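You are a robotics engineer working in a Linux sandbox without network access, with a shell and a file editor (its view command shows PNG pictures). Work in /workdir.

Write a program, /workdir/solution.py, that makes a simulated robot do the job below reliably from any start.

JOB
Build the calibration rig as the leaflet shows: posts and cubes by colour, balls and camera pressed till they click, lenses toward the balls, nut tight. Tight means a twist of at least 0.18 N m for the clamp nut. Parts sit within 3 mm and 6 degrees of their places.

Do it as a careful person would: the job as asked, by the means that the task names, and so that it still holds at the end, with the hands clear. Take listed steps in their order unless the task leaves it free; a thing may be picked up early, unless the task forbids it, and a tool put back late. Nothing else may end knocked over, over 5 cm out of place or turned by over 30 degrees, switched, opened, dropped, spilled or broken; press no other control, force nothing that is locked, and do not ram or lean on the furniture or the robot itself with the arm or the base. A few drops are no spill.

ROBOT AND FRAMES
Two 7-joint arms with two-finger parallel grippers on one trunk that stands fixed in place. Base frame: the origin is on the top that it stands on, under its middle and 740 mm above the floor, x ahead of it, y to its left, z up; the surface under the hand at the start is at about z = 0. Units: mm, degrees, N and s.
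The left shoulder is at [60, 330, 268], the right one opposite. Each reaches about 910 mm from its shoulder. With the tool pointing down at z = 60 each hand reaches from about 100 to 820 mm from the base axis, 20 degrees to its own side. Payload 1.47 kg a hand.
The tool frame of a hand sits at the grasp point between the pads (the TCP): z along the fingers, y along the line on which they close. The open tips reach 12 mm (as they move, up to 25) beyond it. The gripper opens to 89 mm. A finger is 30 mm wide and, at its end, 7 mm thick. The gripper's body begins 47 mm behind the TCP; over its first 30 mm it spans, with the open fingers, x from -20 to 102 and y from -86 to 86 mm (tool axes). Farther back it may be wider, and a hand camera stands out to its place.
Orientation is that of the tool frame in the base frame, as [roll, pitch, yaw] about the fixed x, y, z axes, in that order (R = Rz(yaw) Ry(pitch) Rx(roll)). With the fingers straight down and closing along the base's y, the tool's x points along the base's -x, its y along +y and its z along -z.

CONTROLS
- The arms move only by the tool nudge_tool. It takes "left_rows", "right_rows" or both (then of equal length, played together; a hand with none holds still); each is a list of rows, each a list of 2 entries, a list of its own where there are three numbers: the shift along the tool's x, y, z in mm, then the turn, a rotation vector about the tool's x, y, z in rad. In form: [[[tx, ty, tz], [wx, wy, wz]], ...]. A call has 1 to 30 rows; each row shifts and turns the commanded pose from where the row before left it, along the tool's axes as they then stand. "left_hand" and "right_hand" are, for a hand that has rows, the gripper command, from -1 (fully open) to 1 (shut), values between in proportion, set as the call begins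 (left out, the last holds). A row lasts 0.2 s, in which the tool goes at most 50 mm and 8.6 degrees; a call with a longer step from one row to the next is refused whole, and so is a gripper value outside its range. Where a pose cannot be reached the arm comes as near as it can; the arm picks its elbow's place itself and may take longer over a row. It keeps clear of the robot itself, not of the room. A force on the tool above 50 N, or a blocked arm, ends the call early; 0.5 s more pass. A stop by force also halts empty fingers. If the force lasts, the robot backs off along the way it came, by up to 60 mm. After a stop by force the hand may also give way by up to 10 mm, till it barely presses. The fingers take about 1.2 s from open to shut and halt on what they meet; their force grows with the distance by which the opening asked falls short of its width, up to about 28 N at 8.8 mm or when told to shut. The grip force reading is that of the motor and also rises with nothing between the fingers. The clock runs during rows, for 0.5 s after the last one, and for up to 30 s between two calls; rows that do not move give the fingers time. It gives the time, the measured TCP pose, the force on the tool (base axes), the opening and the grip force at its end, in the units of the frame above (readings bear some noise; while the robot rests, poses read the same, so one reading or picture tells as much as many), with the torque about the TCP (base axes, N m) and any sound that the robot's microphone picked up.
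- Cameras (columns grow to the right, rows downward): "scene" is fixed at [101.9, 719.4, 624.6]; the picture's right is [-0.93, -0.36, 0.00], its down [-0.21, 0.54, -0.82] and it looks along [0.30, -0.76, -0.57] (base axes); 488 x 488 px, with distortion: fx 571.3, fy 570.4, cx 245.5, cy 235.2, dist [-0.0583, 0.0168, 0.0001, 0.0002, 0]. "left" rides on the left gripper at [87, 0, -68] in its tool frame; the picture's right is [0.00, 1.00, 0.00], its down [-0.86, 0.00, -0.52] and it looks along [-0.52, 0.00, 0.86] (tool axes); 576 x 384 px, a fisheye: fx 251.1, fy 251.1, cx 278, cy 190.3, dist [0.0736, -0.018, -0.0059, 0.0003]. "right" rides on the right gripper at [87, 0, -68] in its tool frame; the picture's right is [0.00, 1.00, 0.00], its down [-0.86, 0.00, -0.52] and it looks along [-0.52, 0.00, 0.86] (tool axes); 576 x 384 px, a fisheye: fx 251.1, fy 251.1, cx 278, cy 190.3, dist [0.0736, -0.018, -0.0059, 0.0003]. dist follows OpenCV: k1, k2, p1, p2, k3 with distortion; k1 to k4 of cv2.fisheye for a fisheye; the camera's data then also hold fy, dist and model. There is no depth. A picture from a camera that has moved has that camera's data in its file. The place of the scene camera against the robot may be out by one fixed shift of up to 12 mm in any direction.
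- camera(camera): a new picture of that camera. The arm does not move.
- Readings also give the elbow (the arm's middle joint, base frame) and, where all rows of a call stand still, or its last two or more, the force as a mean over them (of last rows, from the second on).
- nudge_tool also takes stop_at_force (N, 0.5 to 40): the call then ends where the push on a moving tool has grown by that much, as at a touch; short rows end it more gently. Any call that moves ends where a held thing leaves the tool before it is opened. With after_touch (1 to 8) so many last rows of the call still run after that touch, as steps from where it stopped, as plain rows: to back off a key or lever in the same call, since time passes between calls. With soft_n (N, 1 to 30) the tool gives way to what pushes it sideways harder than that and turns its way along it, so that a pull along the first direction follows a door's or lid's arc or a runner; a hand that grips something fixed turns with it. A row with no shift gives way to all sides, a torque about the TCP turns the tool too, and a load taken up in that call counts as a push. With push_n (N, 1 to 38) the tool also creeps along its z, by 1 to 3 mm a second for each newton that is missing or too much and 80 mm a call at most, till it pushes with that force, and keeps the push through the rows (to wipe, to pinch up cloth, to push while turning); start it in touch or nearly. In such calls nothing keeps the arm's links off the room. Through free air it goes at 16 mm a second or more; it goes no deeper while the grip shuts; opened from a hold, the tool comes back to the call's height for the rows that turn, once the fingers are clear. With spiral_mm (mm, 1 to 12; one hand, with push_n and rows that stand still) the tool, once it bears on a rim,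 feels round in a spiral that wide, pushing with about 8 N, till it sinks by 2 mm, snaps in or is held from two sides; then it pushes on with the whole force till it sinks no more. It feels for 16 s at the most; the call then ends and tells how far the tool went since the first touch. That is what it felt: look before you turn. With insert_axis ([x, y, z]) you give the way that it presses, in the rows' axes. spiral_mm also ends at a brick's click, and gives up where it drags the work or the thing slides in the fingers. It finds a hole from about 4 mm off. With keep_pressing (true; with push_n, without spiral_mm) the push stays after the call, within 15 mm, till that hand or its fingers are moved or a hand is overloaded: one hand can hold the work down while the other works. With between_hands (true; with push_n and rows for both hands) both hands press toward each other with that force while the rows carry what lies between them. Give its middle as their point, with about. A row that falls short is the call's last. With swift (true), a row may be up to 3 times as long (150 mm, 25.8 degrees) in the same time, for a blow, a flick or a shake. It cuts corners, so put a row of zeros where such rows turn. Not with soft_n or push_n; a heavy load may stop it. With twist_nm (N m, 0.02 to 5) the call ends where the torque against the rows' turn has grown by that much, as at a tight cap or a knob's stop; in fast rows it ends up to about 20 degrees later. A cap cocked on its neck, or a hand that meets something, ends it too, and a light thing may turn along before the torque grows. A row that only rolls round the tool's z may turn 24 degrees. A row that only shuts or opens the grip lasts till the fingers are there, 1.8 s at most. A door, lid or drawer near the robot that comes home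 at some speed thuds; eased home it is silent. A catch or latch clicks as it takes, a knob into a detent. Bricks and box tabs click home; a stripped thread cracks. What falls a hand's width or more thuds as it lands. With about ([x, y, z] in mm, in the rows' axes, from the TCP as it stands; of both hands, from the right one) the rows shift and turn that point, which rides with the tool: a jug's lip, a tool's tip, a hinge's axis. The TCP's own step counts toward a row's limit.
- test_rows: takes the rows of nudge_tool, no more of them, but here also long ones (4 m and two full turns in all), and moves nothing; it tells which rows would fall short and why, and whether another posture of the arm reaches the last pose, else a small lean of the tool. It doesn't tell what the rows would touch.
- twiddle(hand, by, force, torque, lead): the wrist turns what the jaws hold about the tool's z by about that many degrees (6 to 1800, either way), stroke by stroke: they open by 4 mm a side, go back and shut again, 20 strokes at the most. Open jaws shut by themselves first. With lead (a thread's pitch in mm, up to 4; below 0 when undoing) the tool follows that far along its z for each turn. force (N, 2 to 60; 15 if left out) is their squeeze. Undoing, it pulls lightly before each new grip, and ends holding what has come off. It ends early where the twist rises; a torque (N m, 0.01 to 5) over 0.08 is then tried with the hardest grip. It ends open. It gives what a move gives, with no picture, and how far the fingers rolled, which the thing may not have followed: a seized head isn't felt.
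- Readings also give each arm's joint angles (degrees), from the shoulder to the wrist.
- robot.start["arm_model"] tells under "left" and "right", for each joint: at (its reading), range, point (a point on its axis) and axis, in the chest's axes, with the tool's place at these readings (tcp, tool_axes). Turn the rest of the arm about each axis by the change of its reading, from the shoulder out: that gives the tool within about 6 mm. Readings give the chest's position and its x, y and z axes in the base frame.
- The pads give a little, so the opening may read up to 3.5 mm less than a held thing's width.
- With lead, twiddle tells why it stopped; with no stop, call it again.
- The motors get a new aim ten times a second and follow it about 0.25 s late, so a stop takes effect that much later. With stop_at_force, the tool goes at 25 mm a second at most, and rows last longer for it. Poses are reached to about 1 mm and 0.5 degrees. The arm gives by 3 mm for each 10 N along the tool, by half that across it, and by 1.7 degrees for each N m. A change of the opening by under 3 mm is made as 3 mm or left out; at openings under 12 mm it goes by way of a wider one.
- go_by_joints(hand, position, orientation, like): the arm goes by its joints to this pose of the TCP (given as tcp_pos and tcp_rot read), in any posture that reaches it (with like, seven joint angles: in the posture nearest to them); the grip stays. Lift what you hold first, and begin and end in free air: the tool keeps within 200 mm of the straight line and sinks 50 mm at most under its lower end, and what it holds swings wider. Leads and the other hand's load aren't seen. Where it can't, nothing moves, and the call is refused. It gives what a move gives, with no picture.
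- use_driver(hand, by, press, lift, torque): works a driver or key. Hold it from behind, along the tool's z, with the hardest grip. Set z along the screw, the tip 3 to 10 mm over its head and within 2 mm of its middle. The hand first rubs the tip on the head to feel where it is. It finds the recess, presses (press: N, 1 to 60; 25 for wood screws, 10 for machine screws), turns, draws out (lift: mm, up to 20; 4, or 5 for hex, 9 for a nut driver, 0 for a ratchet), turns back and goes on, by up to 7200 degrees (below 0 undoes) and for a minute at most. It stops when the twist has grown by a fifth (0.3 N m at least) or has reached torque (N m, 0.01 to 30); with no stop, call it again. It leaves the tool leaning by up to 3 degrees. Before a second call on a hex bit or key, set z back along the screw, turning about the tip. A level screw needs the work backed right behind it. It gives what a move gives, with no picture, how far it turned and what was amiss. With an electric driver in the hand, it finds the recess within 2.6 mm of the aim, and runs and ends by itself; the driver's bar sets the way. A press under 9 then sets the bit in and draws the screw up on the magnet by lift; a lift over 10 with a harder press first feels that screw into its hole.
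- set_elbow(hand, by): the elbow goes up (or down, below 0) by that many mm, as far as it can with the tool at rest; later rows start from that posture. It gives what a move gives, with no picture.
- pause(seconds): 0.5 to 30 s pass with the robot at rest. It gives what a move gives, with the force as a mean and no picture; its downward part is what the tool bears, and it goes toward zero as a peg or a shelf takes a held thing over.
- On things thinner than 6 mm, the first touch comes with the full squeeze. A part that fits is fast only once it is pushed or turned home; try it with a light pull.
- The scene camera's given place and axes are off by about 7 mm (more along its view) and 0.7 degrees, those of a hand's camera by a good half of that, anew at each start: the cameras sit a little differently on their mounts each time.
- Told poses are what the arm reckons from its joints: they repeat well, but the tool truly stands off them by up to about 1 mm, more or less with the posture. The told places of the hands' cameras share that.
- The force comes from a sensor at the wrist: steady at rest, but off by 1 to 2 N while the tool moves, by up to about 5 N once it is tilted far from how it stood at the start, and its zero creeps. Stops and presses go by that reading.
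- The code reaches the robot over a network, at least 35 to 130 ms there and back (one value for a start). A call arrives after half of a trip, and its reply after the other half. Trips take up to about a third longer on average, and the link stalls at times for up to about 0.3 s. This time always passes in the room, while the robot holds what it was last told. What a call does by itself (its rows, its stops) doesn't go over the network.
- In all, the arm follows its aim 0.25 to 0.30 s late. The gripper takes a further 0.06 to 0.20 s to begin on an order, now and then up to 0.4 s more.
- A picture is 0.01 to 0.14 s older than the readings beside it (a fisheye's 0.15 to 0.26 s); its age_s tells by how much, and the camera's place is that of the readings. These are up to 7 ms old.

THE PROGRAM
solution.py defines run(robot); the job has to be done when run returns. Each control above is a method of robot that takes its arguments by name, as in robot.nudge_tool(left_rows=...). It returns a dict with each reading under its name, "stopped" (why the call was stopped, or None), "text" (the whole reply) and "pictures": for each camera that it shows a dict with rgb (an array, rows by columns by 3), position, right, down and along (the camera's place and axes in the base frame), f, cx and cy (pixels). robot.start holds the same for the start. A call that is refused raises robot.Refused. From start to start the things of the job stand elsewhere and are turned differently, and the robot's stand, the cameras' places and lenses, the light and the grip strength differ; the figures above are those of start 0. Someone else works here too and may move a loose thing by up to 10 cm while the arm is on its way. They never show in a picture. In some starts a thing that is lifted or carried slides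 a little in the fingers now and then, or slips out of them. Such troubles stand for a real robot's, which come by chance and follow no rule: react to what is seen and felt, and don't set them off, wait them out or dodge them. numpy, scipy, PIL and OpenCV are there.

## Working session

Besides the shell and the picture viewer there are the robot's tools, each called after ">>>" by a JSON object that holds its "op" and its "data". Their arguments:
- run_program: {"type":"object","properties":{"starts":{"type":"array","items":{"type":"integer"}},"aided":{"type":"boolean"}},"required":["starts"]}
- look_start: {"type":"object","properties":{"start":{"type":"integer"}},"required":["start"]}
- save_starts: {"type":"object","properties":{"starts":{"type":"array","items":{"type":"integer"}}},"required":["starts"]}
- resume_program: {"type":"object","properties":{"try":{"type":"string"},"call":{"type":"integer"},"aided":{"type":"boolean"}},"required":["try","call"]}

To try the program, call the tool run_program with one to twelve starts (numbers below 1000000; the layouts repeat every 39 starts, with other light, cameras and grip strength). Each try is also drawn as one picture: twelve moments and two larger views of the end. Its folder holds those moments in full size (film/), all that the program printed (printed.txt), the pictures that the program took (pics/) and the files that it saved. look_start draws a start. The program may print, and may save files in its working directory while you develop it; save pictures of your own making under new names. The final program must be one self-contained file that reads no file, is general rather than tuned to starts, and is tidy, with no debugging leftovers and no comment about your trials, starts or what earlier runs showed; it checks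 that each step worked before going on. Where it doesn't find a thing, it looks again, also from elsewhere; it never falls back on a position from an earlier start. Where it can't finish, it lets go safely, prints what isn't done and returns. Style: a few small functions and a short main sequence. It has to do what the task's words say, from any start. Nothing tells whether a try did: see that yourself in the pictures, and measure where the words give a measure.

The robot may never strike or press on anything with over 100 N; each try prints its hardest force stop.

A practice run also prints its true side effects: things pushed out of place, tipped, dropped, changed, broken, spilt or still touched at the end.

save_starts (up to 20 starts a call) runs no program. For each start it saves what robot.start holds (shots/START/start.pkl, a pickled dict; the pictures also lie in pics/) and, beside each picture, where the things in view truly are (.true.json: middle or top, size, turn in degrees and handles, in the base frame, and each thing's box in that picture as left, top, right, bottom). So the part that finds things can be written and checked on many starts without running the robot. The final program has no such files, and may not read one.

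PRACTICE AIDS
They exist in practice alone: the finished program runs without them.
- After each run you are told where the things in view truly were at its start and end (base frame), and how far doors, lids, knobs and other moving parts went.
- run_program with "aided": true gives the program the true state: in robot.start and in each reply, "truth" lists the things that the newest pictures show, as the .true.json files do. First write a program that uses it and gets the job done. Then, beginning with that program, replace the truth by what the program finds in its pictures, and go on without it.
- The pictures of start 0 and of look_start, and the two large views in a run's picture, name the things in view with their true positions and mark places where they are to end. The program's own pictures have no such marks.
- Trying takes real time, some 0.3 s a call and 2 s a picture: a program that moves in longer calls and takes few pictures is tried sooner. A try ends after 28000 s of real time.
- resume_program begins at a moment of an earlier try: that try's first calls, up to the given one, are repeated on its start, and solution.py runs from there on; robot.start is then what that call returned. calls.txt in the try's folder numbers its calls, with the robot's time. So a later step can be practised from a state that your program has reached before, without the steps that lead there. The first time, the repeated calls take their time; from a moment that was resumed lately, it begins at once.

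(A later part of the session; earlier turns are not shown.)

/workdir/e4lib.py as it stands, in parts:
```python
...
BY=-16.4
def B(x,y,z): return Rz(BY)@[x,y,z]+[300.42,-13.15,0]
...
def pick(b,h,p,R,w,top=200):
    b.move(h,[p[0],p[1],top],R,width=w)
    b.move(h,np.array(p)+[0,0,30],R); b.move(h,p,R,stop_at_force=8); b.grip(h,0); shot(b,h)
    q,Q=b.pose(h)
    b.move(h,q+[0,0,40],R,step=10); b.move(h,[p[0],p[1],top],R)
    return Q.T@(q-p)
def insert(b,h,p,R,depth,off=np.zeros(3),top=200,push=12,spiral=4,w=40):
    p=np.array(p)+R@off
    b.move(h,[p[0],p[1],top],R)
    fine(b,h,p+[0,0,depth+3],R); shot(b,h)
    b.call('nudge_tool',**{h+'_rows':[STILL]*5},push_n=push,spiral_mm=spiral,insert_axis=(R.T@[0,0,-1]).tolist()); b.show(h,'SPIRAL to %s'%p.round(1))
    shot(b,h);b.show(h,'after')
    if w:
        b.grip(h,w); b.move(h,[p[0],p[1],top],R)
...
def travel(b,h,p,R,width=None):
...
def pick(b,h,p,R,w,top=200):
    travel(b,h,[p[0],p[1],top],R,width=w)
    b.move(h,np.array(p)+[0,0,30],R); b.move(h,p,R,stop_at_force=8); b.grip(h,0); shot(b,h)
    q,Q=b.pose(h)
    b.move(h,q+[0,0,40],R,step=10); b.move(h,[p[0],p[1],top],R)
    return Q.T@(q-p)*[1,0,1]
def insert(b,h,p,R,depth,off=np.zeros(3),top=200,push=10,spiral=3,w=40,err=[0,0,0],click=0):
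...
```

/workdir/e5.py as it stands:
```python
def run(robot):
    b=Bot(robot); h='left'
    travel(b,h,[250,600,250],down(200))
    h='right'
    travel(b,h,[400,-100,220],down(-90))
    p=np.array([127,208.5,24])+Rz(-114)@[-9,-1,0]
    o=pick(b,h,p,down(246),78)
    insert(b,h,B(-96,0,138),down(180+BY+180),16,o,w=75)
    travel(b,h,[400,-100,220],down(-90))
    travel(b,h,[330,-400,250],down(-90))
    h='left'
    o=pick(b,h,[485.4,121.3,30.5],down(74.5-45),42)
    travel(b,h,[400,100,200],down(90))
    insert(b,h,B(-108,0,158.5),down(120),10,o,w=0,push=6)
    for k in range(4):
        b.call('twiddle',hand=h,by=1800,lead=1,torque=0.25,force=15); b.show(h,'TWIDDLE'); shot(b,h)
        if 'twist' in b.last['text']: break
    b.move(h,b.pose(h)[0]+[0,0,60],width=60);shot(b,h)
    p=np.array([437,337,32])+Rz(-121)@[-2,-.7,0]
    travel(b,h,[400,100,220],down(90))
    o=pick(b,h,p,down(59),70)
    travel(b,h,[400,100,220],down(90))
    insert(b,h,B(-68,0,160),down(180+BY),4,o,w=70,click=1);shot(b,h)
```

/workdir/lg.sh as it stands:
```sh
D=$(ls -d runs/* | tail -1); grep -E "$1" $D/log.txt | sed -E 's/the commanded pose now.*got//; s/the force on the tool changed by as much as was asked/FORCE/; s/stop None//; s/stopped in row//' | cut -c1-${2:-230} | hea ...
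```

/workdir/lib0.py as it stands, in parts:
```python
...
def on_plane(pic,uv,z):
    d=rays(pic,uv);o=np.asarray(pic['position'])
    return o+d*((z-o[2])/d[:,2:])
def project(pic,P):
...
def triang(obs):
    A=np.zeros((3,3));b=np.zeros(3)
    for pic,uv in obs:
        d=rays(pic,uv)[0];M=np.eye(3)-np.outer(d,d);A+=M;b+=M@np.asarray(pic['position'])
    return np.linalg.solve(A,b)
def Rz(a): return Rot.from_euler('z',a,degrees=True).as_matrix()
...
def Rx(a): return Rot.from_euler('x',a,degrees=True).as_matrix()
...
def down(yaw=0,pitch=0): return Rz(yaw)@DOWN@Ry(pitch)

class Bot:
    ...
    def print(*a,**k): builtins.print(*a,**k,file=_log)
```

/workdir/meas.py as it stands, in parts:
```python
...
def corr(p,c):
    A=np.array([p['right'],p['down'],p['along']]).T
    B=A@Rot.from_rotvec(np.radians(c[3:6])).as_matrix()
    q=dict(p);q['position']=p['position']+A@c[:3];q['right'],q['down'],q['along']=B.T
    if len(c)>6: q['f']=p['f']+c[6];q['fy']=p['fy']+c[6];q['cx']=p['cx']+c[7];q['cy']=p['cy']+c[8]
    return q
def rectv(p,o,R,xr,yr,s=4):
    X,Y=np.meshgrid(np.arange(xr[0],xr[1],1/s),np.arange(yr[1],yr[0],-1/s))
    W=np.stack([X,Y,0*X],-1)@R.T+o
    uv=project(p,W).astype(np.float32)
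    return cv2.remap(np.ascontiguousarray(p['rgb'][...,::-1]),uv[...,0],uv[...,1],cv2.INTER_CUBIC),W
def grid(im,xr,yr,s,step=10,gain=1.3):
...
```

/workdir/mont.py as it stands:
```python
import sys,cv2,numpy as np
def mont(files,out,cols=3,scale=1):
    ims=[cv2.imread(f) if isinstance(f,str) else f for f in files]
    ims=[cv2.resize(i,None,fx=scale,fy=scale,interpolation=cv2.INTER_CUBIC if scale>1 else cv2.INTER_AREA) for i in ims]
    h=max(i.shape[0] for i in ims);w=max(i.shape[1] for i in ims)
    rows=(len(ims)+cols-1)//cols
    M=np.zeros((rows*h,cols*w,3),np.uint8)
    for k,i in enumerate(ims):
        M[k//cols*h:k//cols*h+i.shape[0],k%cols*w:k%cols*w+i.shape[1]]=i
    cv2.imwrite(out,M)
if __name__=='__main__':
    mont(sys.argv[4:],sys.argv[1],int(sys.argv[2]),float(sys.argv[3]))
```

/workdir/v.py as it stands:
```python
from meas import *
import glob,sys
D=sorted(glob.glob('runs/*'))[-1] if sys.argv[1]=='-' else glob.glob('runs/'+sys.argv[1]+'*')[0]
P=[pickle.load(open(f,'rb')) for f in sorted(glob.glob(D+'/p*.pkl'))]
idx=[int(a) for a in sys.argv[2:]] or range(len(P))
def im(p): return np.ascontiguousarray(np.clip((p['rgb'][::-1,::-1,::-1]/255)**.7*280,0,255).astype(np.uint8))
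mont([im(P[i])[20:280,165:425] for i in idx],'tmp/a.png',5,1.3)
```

```bash
cd /workdir; python3 - <<'E'
from meas import *
def S(s): return pickle.load(open(f'shots/{s}/start.pkl','rb'))['pictures']['scene']
o=[]
for s in (2,4,8,17,14,1,31,19):
    p=S(s);im=cv2.resize(np.ascontiguousarray(p['rgb'][...,::-1]),None,fx=2,fy=2,interpolation=cv2.INTER_CUBIC)
    def L(P,c): cv2.polylines(im,[(project(p,P)*2+.5).astype(np.int32)],False,c,1,cv2.LINE_AA)
    for x in (-100,-50,0,50): L([[x,-50,0],[x,50,0]],(0,255,255))
    for y in (-50,0,50): L([[-100,y,0],[50,y,0]],(0,255,255))
    L([[0,0,z] for z in (0,100,200,300)],(0,0,255))
    for z in (50,100,200,300): L([[-5,0,z],[5,0,z]],(0,0,255))
    u,v=(project(p,[-20,0,80])*2).astype(int);u=np.clip(u,220,756);v=np.clip(v,220,756)
    o.append(im[v-220:v+220,u-220:u+220])
mont(o,'tmp/a.png',4,1)
E
```

```text
(no output)
```

View /workdir/tmp/a.png

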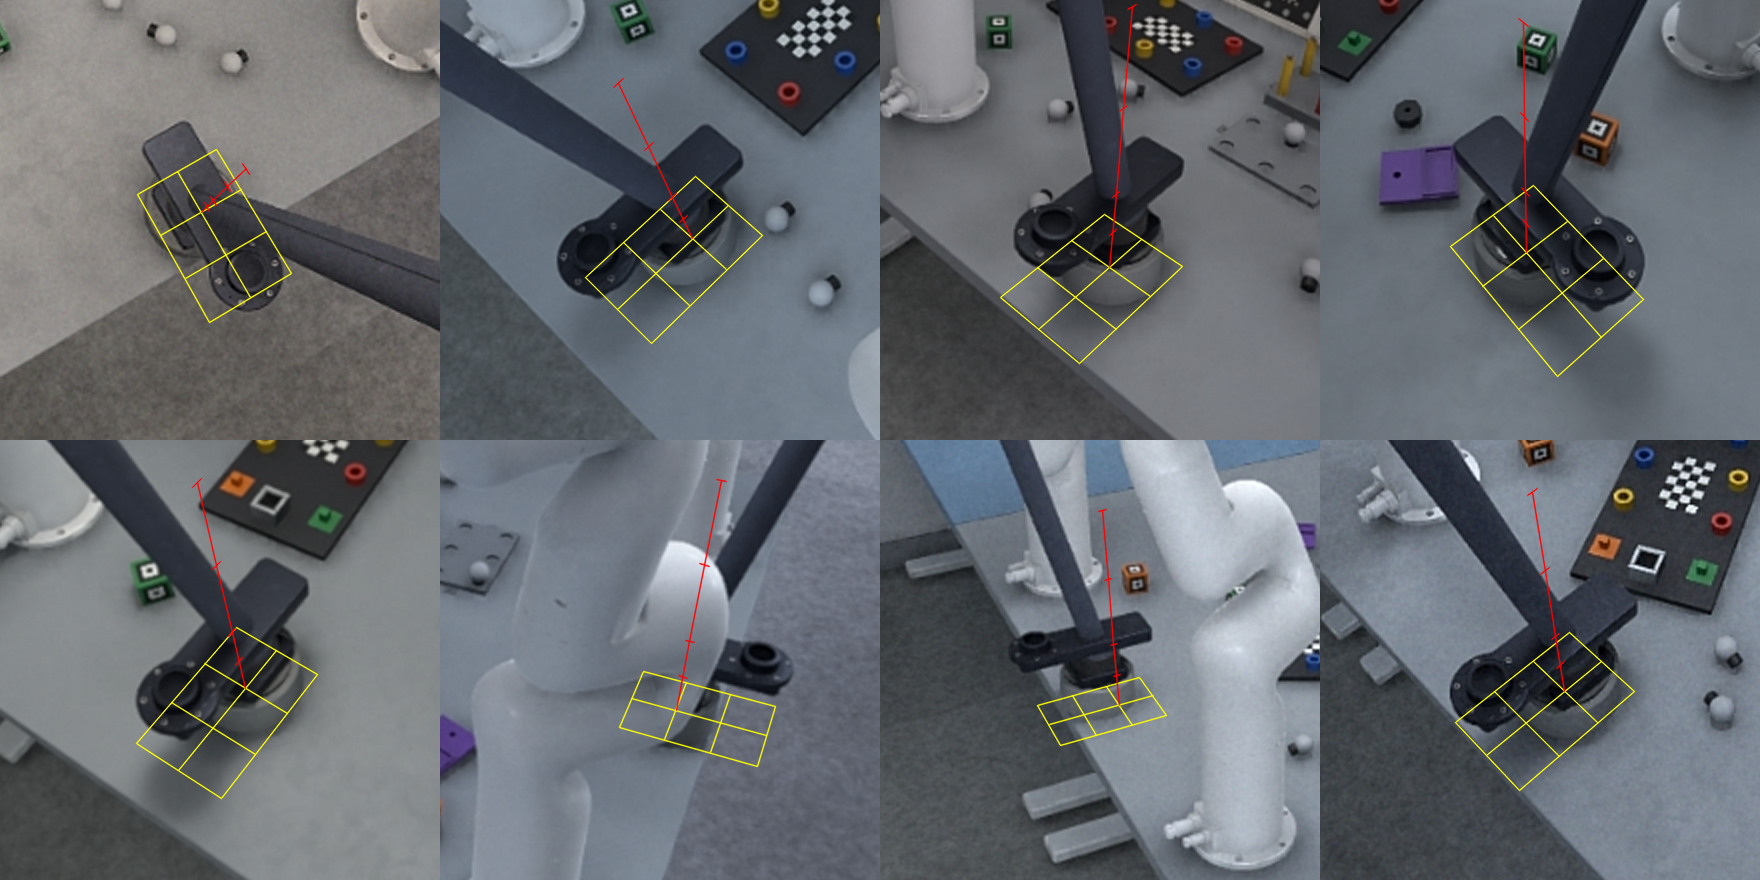

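```bash
cd /workdir; python3 - <<'E'
s=open('e5.py').read()
a=s.index("    travel(b,h,[250,600");c=s.index("    o=pick(b,h,[485.4")
s=s[:a]+'''    travel(b,h,[300,150,220],down(90))
    R=down(66,-25)
    p=np.array([127,208.5,11])+Rz(-114)@[-9,-1,0]-R@[5,0,15]
    o=pick(b,h,p,R,78)
    R=down(180+BY,-25)
    insert(b,h,B(-96,0,125)-R@[5,0,15],R,16,o,w=75)
    travel(b,h,[400,100,220],down(90))
'''+s[c:]
s=s.replace("down(74.5-45)","down(74.5+90)")
open('e5.py','w').write(s)
E
cat lib0.py e4lib.py e5.py > solution.py
```

```text
(no output)
```

>>> {"op": "resume_program", "data": {"try": "009_start0", "call": 101}}

```text
start 0: the program ran to its end; ended at 404 s after 77 calls; force stops 0; side effects: none; picture: runs/012_start0/film.png
truly, at the start (base frame, mm): rig base middle [300.0, -13.0, 17.0], turned -16.0 degrees; red post middle [392.0, -342.0, 29.0], turned -90.0 degrees; yellow post middle [392.0, -238.0, 39.0], turned -90.0 degrees; blue post middle [448.0, -290.0, 49.0], turned -90.0 degrees; red post middle [392.0, -290.0, 29.0], turned -90.0 degrees; blue post middle [448.0, -342.0, 49.0], turned -90.0 degrees; yellow post middle [448.0, -238.0, 39.0], turned -90.0 degrees; green tag cube middle [274.0, 199.0, 17.0], turned -115.0 degrees; orange tag cube middle [396.0, 254.0, 17.0], turned -39.0 degrees; camera mast middle [460.0, 170.0, 66.0], turned -90.0 degrees; camera bracket middle [127.0, 208.0, 9.0], turned -114.0 degrees; marker ball middle [186.0, -163.0, 11.0], turned 66.0 degrees; marker ball middle [177.0, -215.0, 11.0], turned 77.0 degrees; marker ball middle [216.0, -321.0, 11.0], turned 2.0 degrees; marker ball middle [362.0, -236.0, 11.0], turned -21.0 degrees; marker ball middle [328.0, -290.0, 19.0],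 turned -90.0 degrees
truly, at the end (base frame, mm): rig base middle [300.0, -13.0, 17.0], turned -16.0 degrees; red post middle [392.0, -342.0, 29.0], turned -90.0 degrees; yellow post middle [327.0, -81.0, 48.0], turned -91.0 degrees; blue post middle [397.0, -83.0, 58.0], turned -96.0 degrees; red post middle [260.0, -62.0, 38.0], turned -81.0 degrees; blue post middle [448.0, -342.0, 49.0], turned -90.0 degrees; yellow post middle [448.0, -238.0, 39.0], turned -90.0 degrees; green tag cube middle [274.0, 199.0, 17.0], turned -115.0 degrees; orange tag cube middle [396.0, 254.0, 17.0], turned -39.0 degrees; camera mast middle [198.0, 17.0, 75.0], turned -106.0 degrees; camera bracket middle [219.0, 10.0, 123.0], turned -17.0 degrees; marker ball middle [186.0, -163.0, 11.0], turned 66.0 degrees; marker ball middle [177.0, -215.0, 11.0], turned 77.0 degrees; marker ball middle [216.0, -321.0, 11.0], turned 2.0 degrees; marker ball middle [362.0, -236.0, 11.0], turned -21.0 degrees; marker ball middle [327.0, -81.0, 93.0], turned -91.0 degrees
```

```bash
cd /workdir; sh lg.sh "^[A-Z]|reach|left the|^grip 0" 420 24; python3 v.py - 2>/dev/null
```

```text
grip 0 t 151.5 [128.5, 215.4, 27.6] [-179.8, 24.8, -114.0] F [1.1, 1.1, -0.9] M [-0.08, 0.14, 0.05] w 56.2 g 27.3  | 
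TOUCH left -0.3 t 164.7 [209.9, 12.9, 141.3] [-179.7, 24.8, -16.7] F [-0.6, 0.2, 1.3] M [0.04, -0.06, -0.01] w 56.2 g 27.9 stop  8 (left hand): FORCE;  | 
grip 0 t 179.4 [485.2, 121.1, 29.8] [179.7, 0.2, -15.3] F [-0.2, -0.1, 0.4] M [0.02, -0.03, 0.02] w 26.6 g 27.9  | 
TOUCH left 5.9 t 191.9 [196.6, 17.9, 163.7] [179.8, 0.1, -60.2] F [-0.1, 0.0, 0.8] M [0.08, 0.02, 0.01] w 26.6 g 27.9 stop  5 (left hand): FORCE;  | 
TWIDDLE t 259.1 [198.0, 16.9, 161.0] [-180.0, 0.5, 79.2] F [-0.1, -0.2, -0.2] M [0.04, -0.02, 0.03] w 41.0 g 0.1  | fingers rolled: 1120.0 / strokes: 7
TWIDDLE t 324.9 [196.0, 19.2, 158.6] [180.0, 0.5, 89.3] F [-0.3, -0.1, 0.1] M [0.03, -0.03, 0.03] w 41.0 g 0.0  | fingers rolled: 890.0 / strokes: 6
TWIDDLE t 352.2 [196.4, 18.9, 158.5] [-179.8, -0.1, 145.9] F [-0.6, 0.2, 0.0] M [-0.01, -0.08, 0.02] w 41.0 g 0.0 stop the twist at the wrist rose to the torque asked for | fingers rolled: 150.0 / strokes: 3 / stopped: the twist at the wrist rose to the torque asked for
TWIDDLE t 366.1 [196.4, 18.7, 158.4] [-179.8, 0.0, 136.1] F [-0.5, 0.0, 0.1] M [0.01, -0.08, 0.03] w 41.0 g 0.0 stop the twist at the wrist rose to the torque asked for | fingers rolled: 1.0 / strokes: 2 / stopped: the twist at the wrist rose to the torque asked for
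grip 0 t 382.2 [437.7, 338.7, 32.1] [180.0, 0.0, -121.0] F [-0.3, -0.1, 0.2] M [0.01, -0.07, 0.02] w 46.1 g 26.9  | 
TOUCH left 1.4 t 396.5 [235.7, 6.4, 161.5] [179.9, 0.1, -16.3] F [0.1, -0.3, 0.7] M [0.02, -0.05, 0.03] w 46.1 g 27.9 stop  4 (left hand): FORCE;  | 
PUSH left 1.2 t 397.5 [236.1, 5.6, 161.3] [179.8, 0.0, -16.3] F [0.2, 0.0, 3.7] M [0.04, -0.09, 0.02] w 46.1 g 28.0  | 
PUSH left 1.1 t 398.6 [235.9, 5.1, 161.2] [179.8, -0.1, -16.3] F [0.7, 0.1, 5.4] M [0.08, -0.1, 0.0] w 46.1 g 27.4  | 
PUSH left 0.6 t 399.6 [236.7, 4.7, 160.7] [179.7, -0.1, -16.3] F [1.5, 0.3, 8.3] M [0.07, -0.08, -0.01] w 46.1 g 27.8  | 
KEYS ['stopped', 'text', 'time', 'chest position', 'chest axes', 'pictures']
```

View /workdir/tmp/a.png

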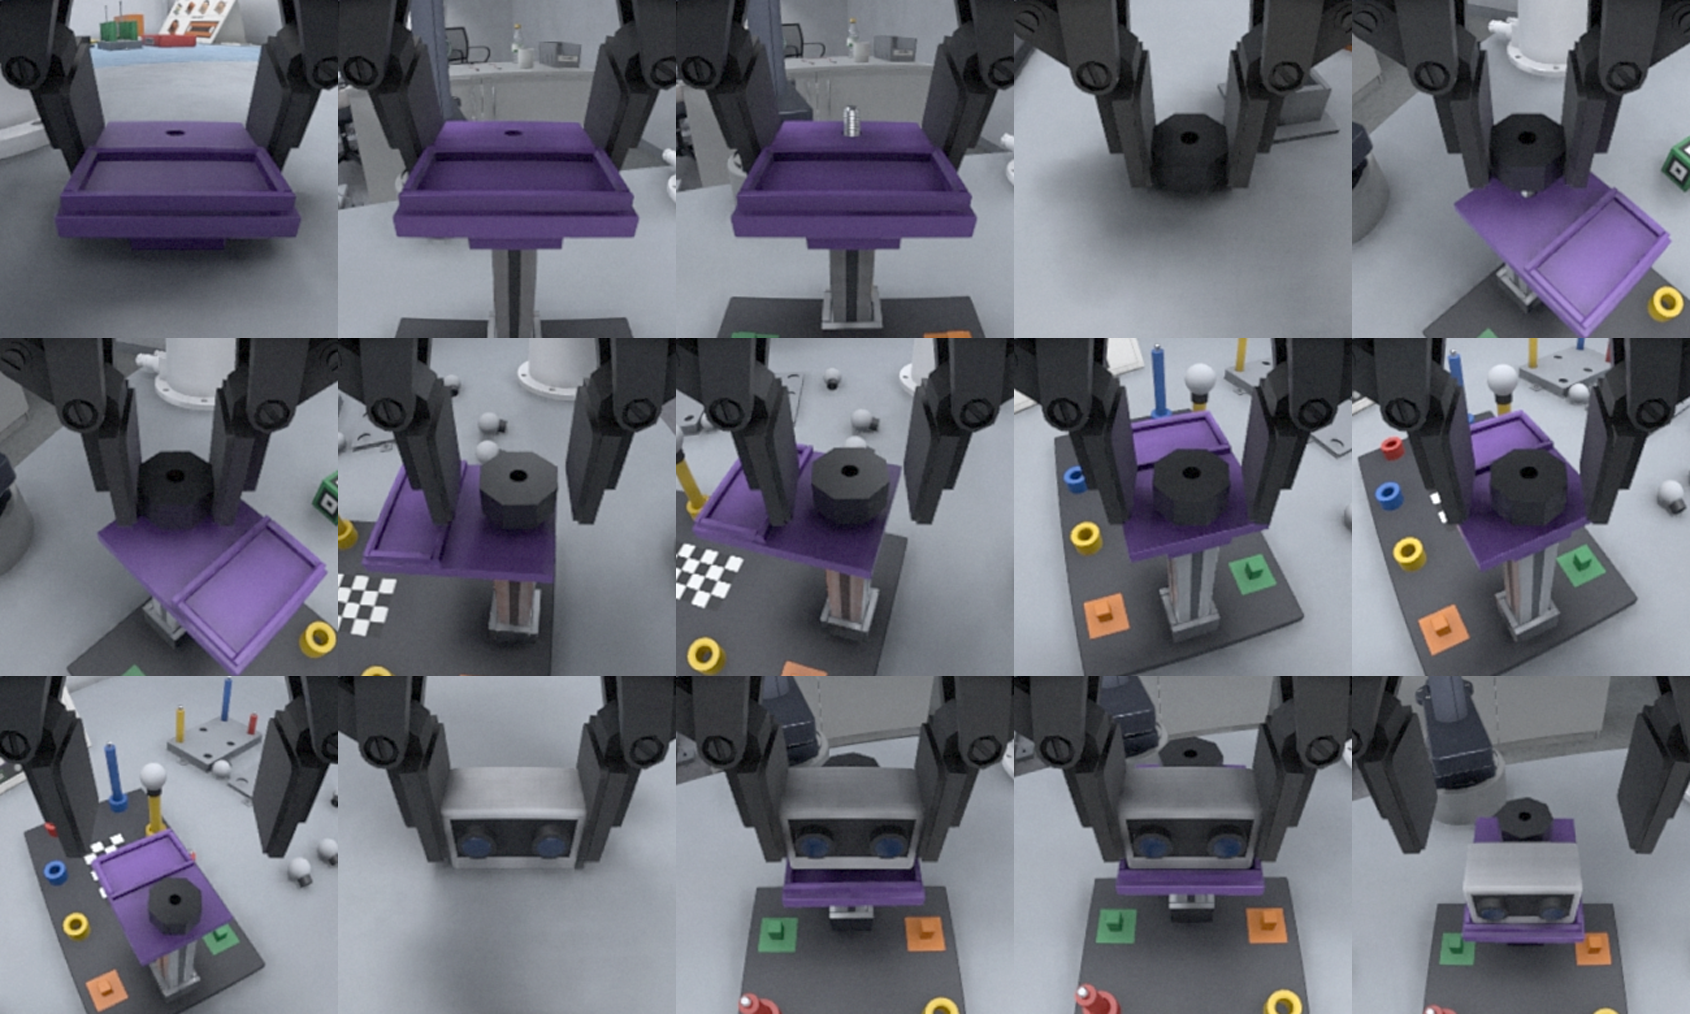

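```bash
cd /workdir; cat >> meas.py <<'E'
_x=pickle.load(open('/workdir/cal0.pkl','rb'))
def L(run,i,h='l'): return corr(pickle.load(open(f'/workdir/runs/{run:03d}_start0/p{i:02d}.pkl','rb')),_x[5:11] if h=='l' else _x[11:])
def V(p,o,R,xr,yr,s,st=5,g=1.5): return grid(rectv(p,np.array(o,float),R,xr,yr,s)[0],xr,yr,s,st,float(g))
E
python3 - <<'E'
from meas import *
def uv(x,y): return [575-(x+.5)/1.6+.5,383-(y+.5)/1.6+.5]
a=on_plane(L(4,16),[uv(1070-922,832-614),uv(1790-922,859-614)],0);print(a)
t=triang([(L(4,3),uv(351,249)),(L(4,2),uv(1097-922,257))]);t2=triang([(L(4,1),uv(804,875-614)),(L(4,0),uv(1549-922,867-614))]);print(t,t2)
b=triang([(L(4,16),uv(1070-922,832-614)),(L(4,9),uv(1148-922,556))]);b2=triang([(L(4,16),uv(1790-922,859-614)),(L(4,8),uv(712,590))]);print(b,b2)
ex=(b2-b)/np.linalg.norm(b2-b);ey=(t+t2-b-b2)/2;print(np.linalg.norm(b2-b),ey,np.linalg.norm(ey));ey/=np.linalg.norm(ey)
o=[V(L(4,8),(b+b2)/2,np.stack([ex,ey,ex],1),(-20,230),(-10,130),3.2,10)]
o.append(V(L(5,22,'r'),[420,-290,17],Rz(90),(-90,90),(-50,50),4.5,10))
o.append(V(L(5,23,'r'),[300,-290,7],Rz(90),(-90,90),(-50,50),4.5,10))
o.append(np.hstack([V(L(4,15),[460,170,3],Rz(0),(-44,44),(-50,50),4.5,10),V(L(4,14),[445,170,0],Rz(-90)@Rx(90),(-44,44),(-20,80),4.5,10)]))
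mont(o,'tmp/a.png',2,1)
for P in ([[658,458],[376,1038-614]],[[627,281],[407,801-614]]):
    print(triang([(L(5,20,'r'),uv(*P[0])),(L(5,23,'r'),uv(*P[1]))]))
E
```

```text
[[ 573.86  281.57    0.  ]
 [ 558.78 -153.96    0.  ]]
[720.28 268.51 264.97] [ 706.75 -153.74  264.18]
[568.77 273.71   5.12] [ 554.43 -145.65    4.49]
419.6053119625307 [151.92  -6.64 259.77] 301.00380192853606
[ 328.48 -238.62    6.61]
[ 328.02 -341.23    9.09]
```

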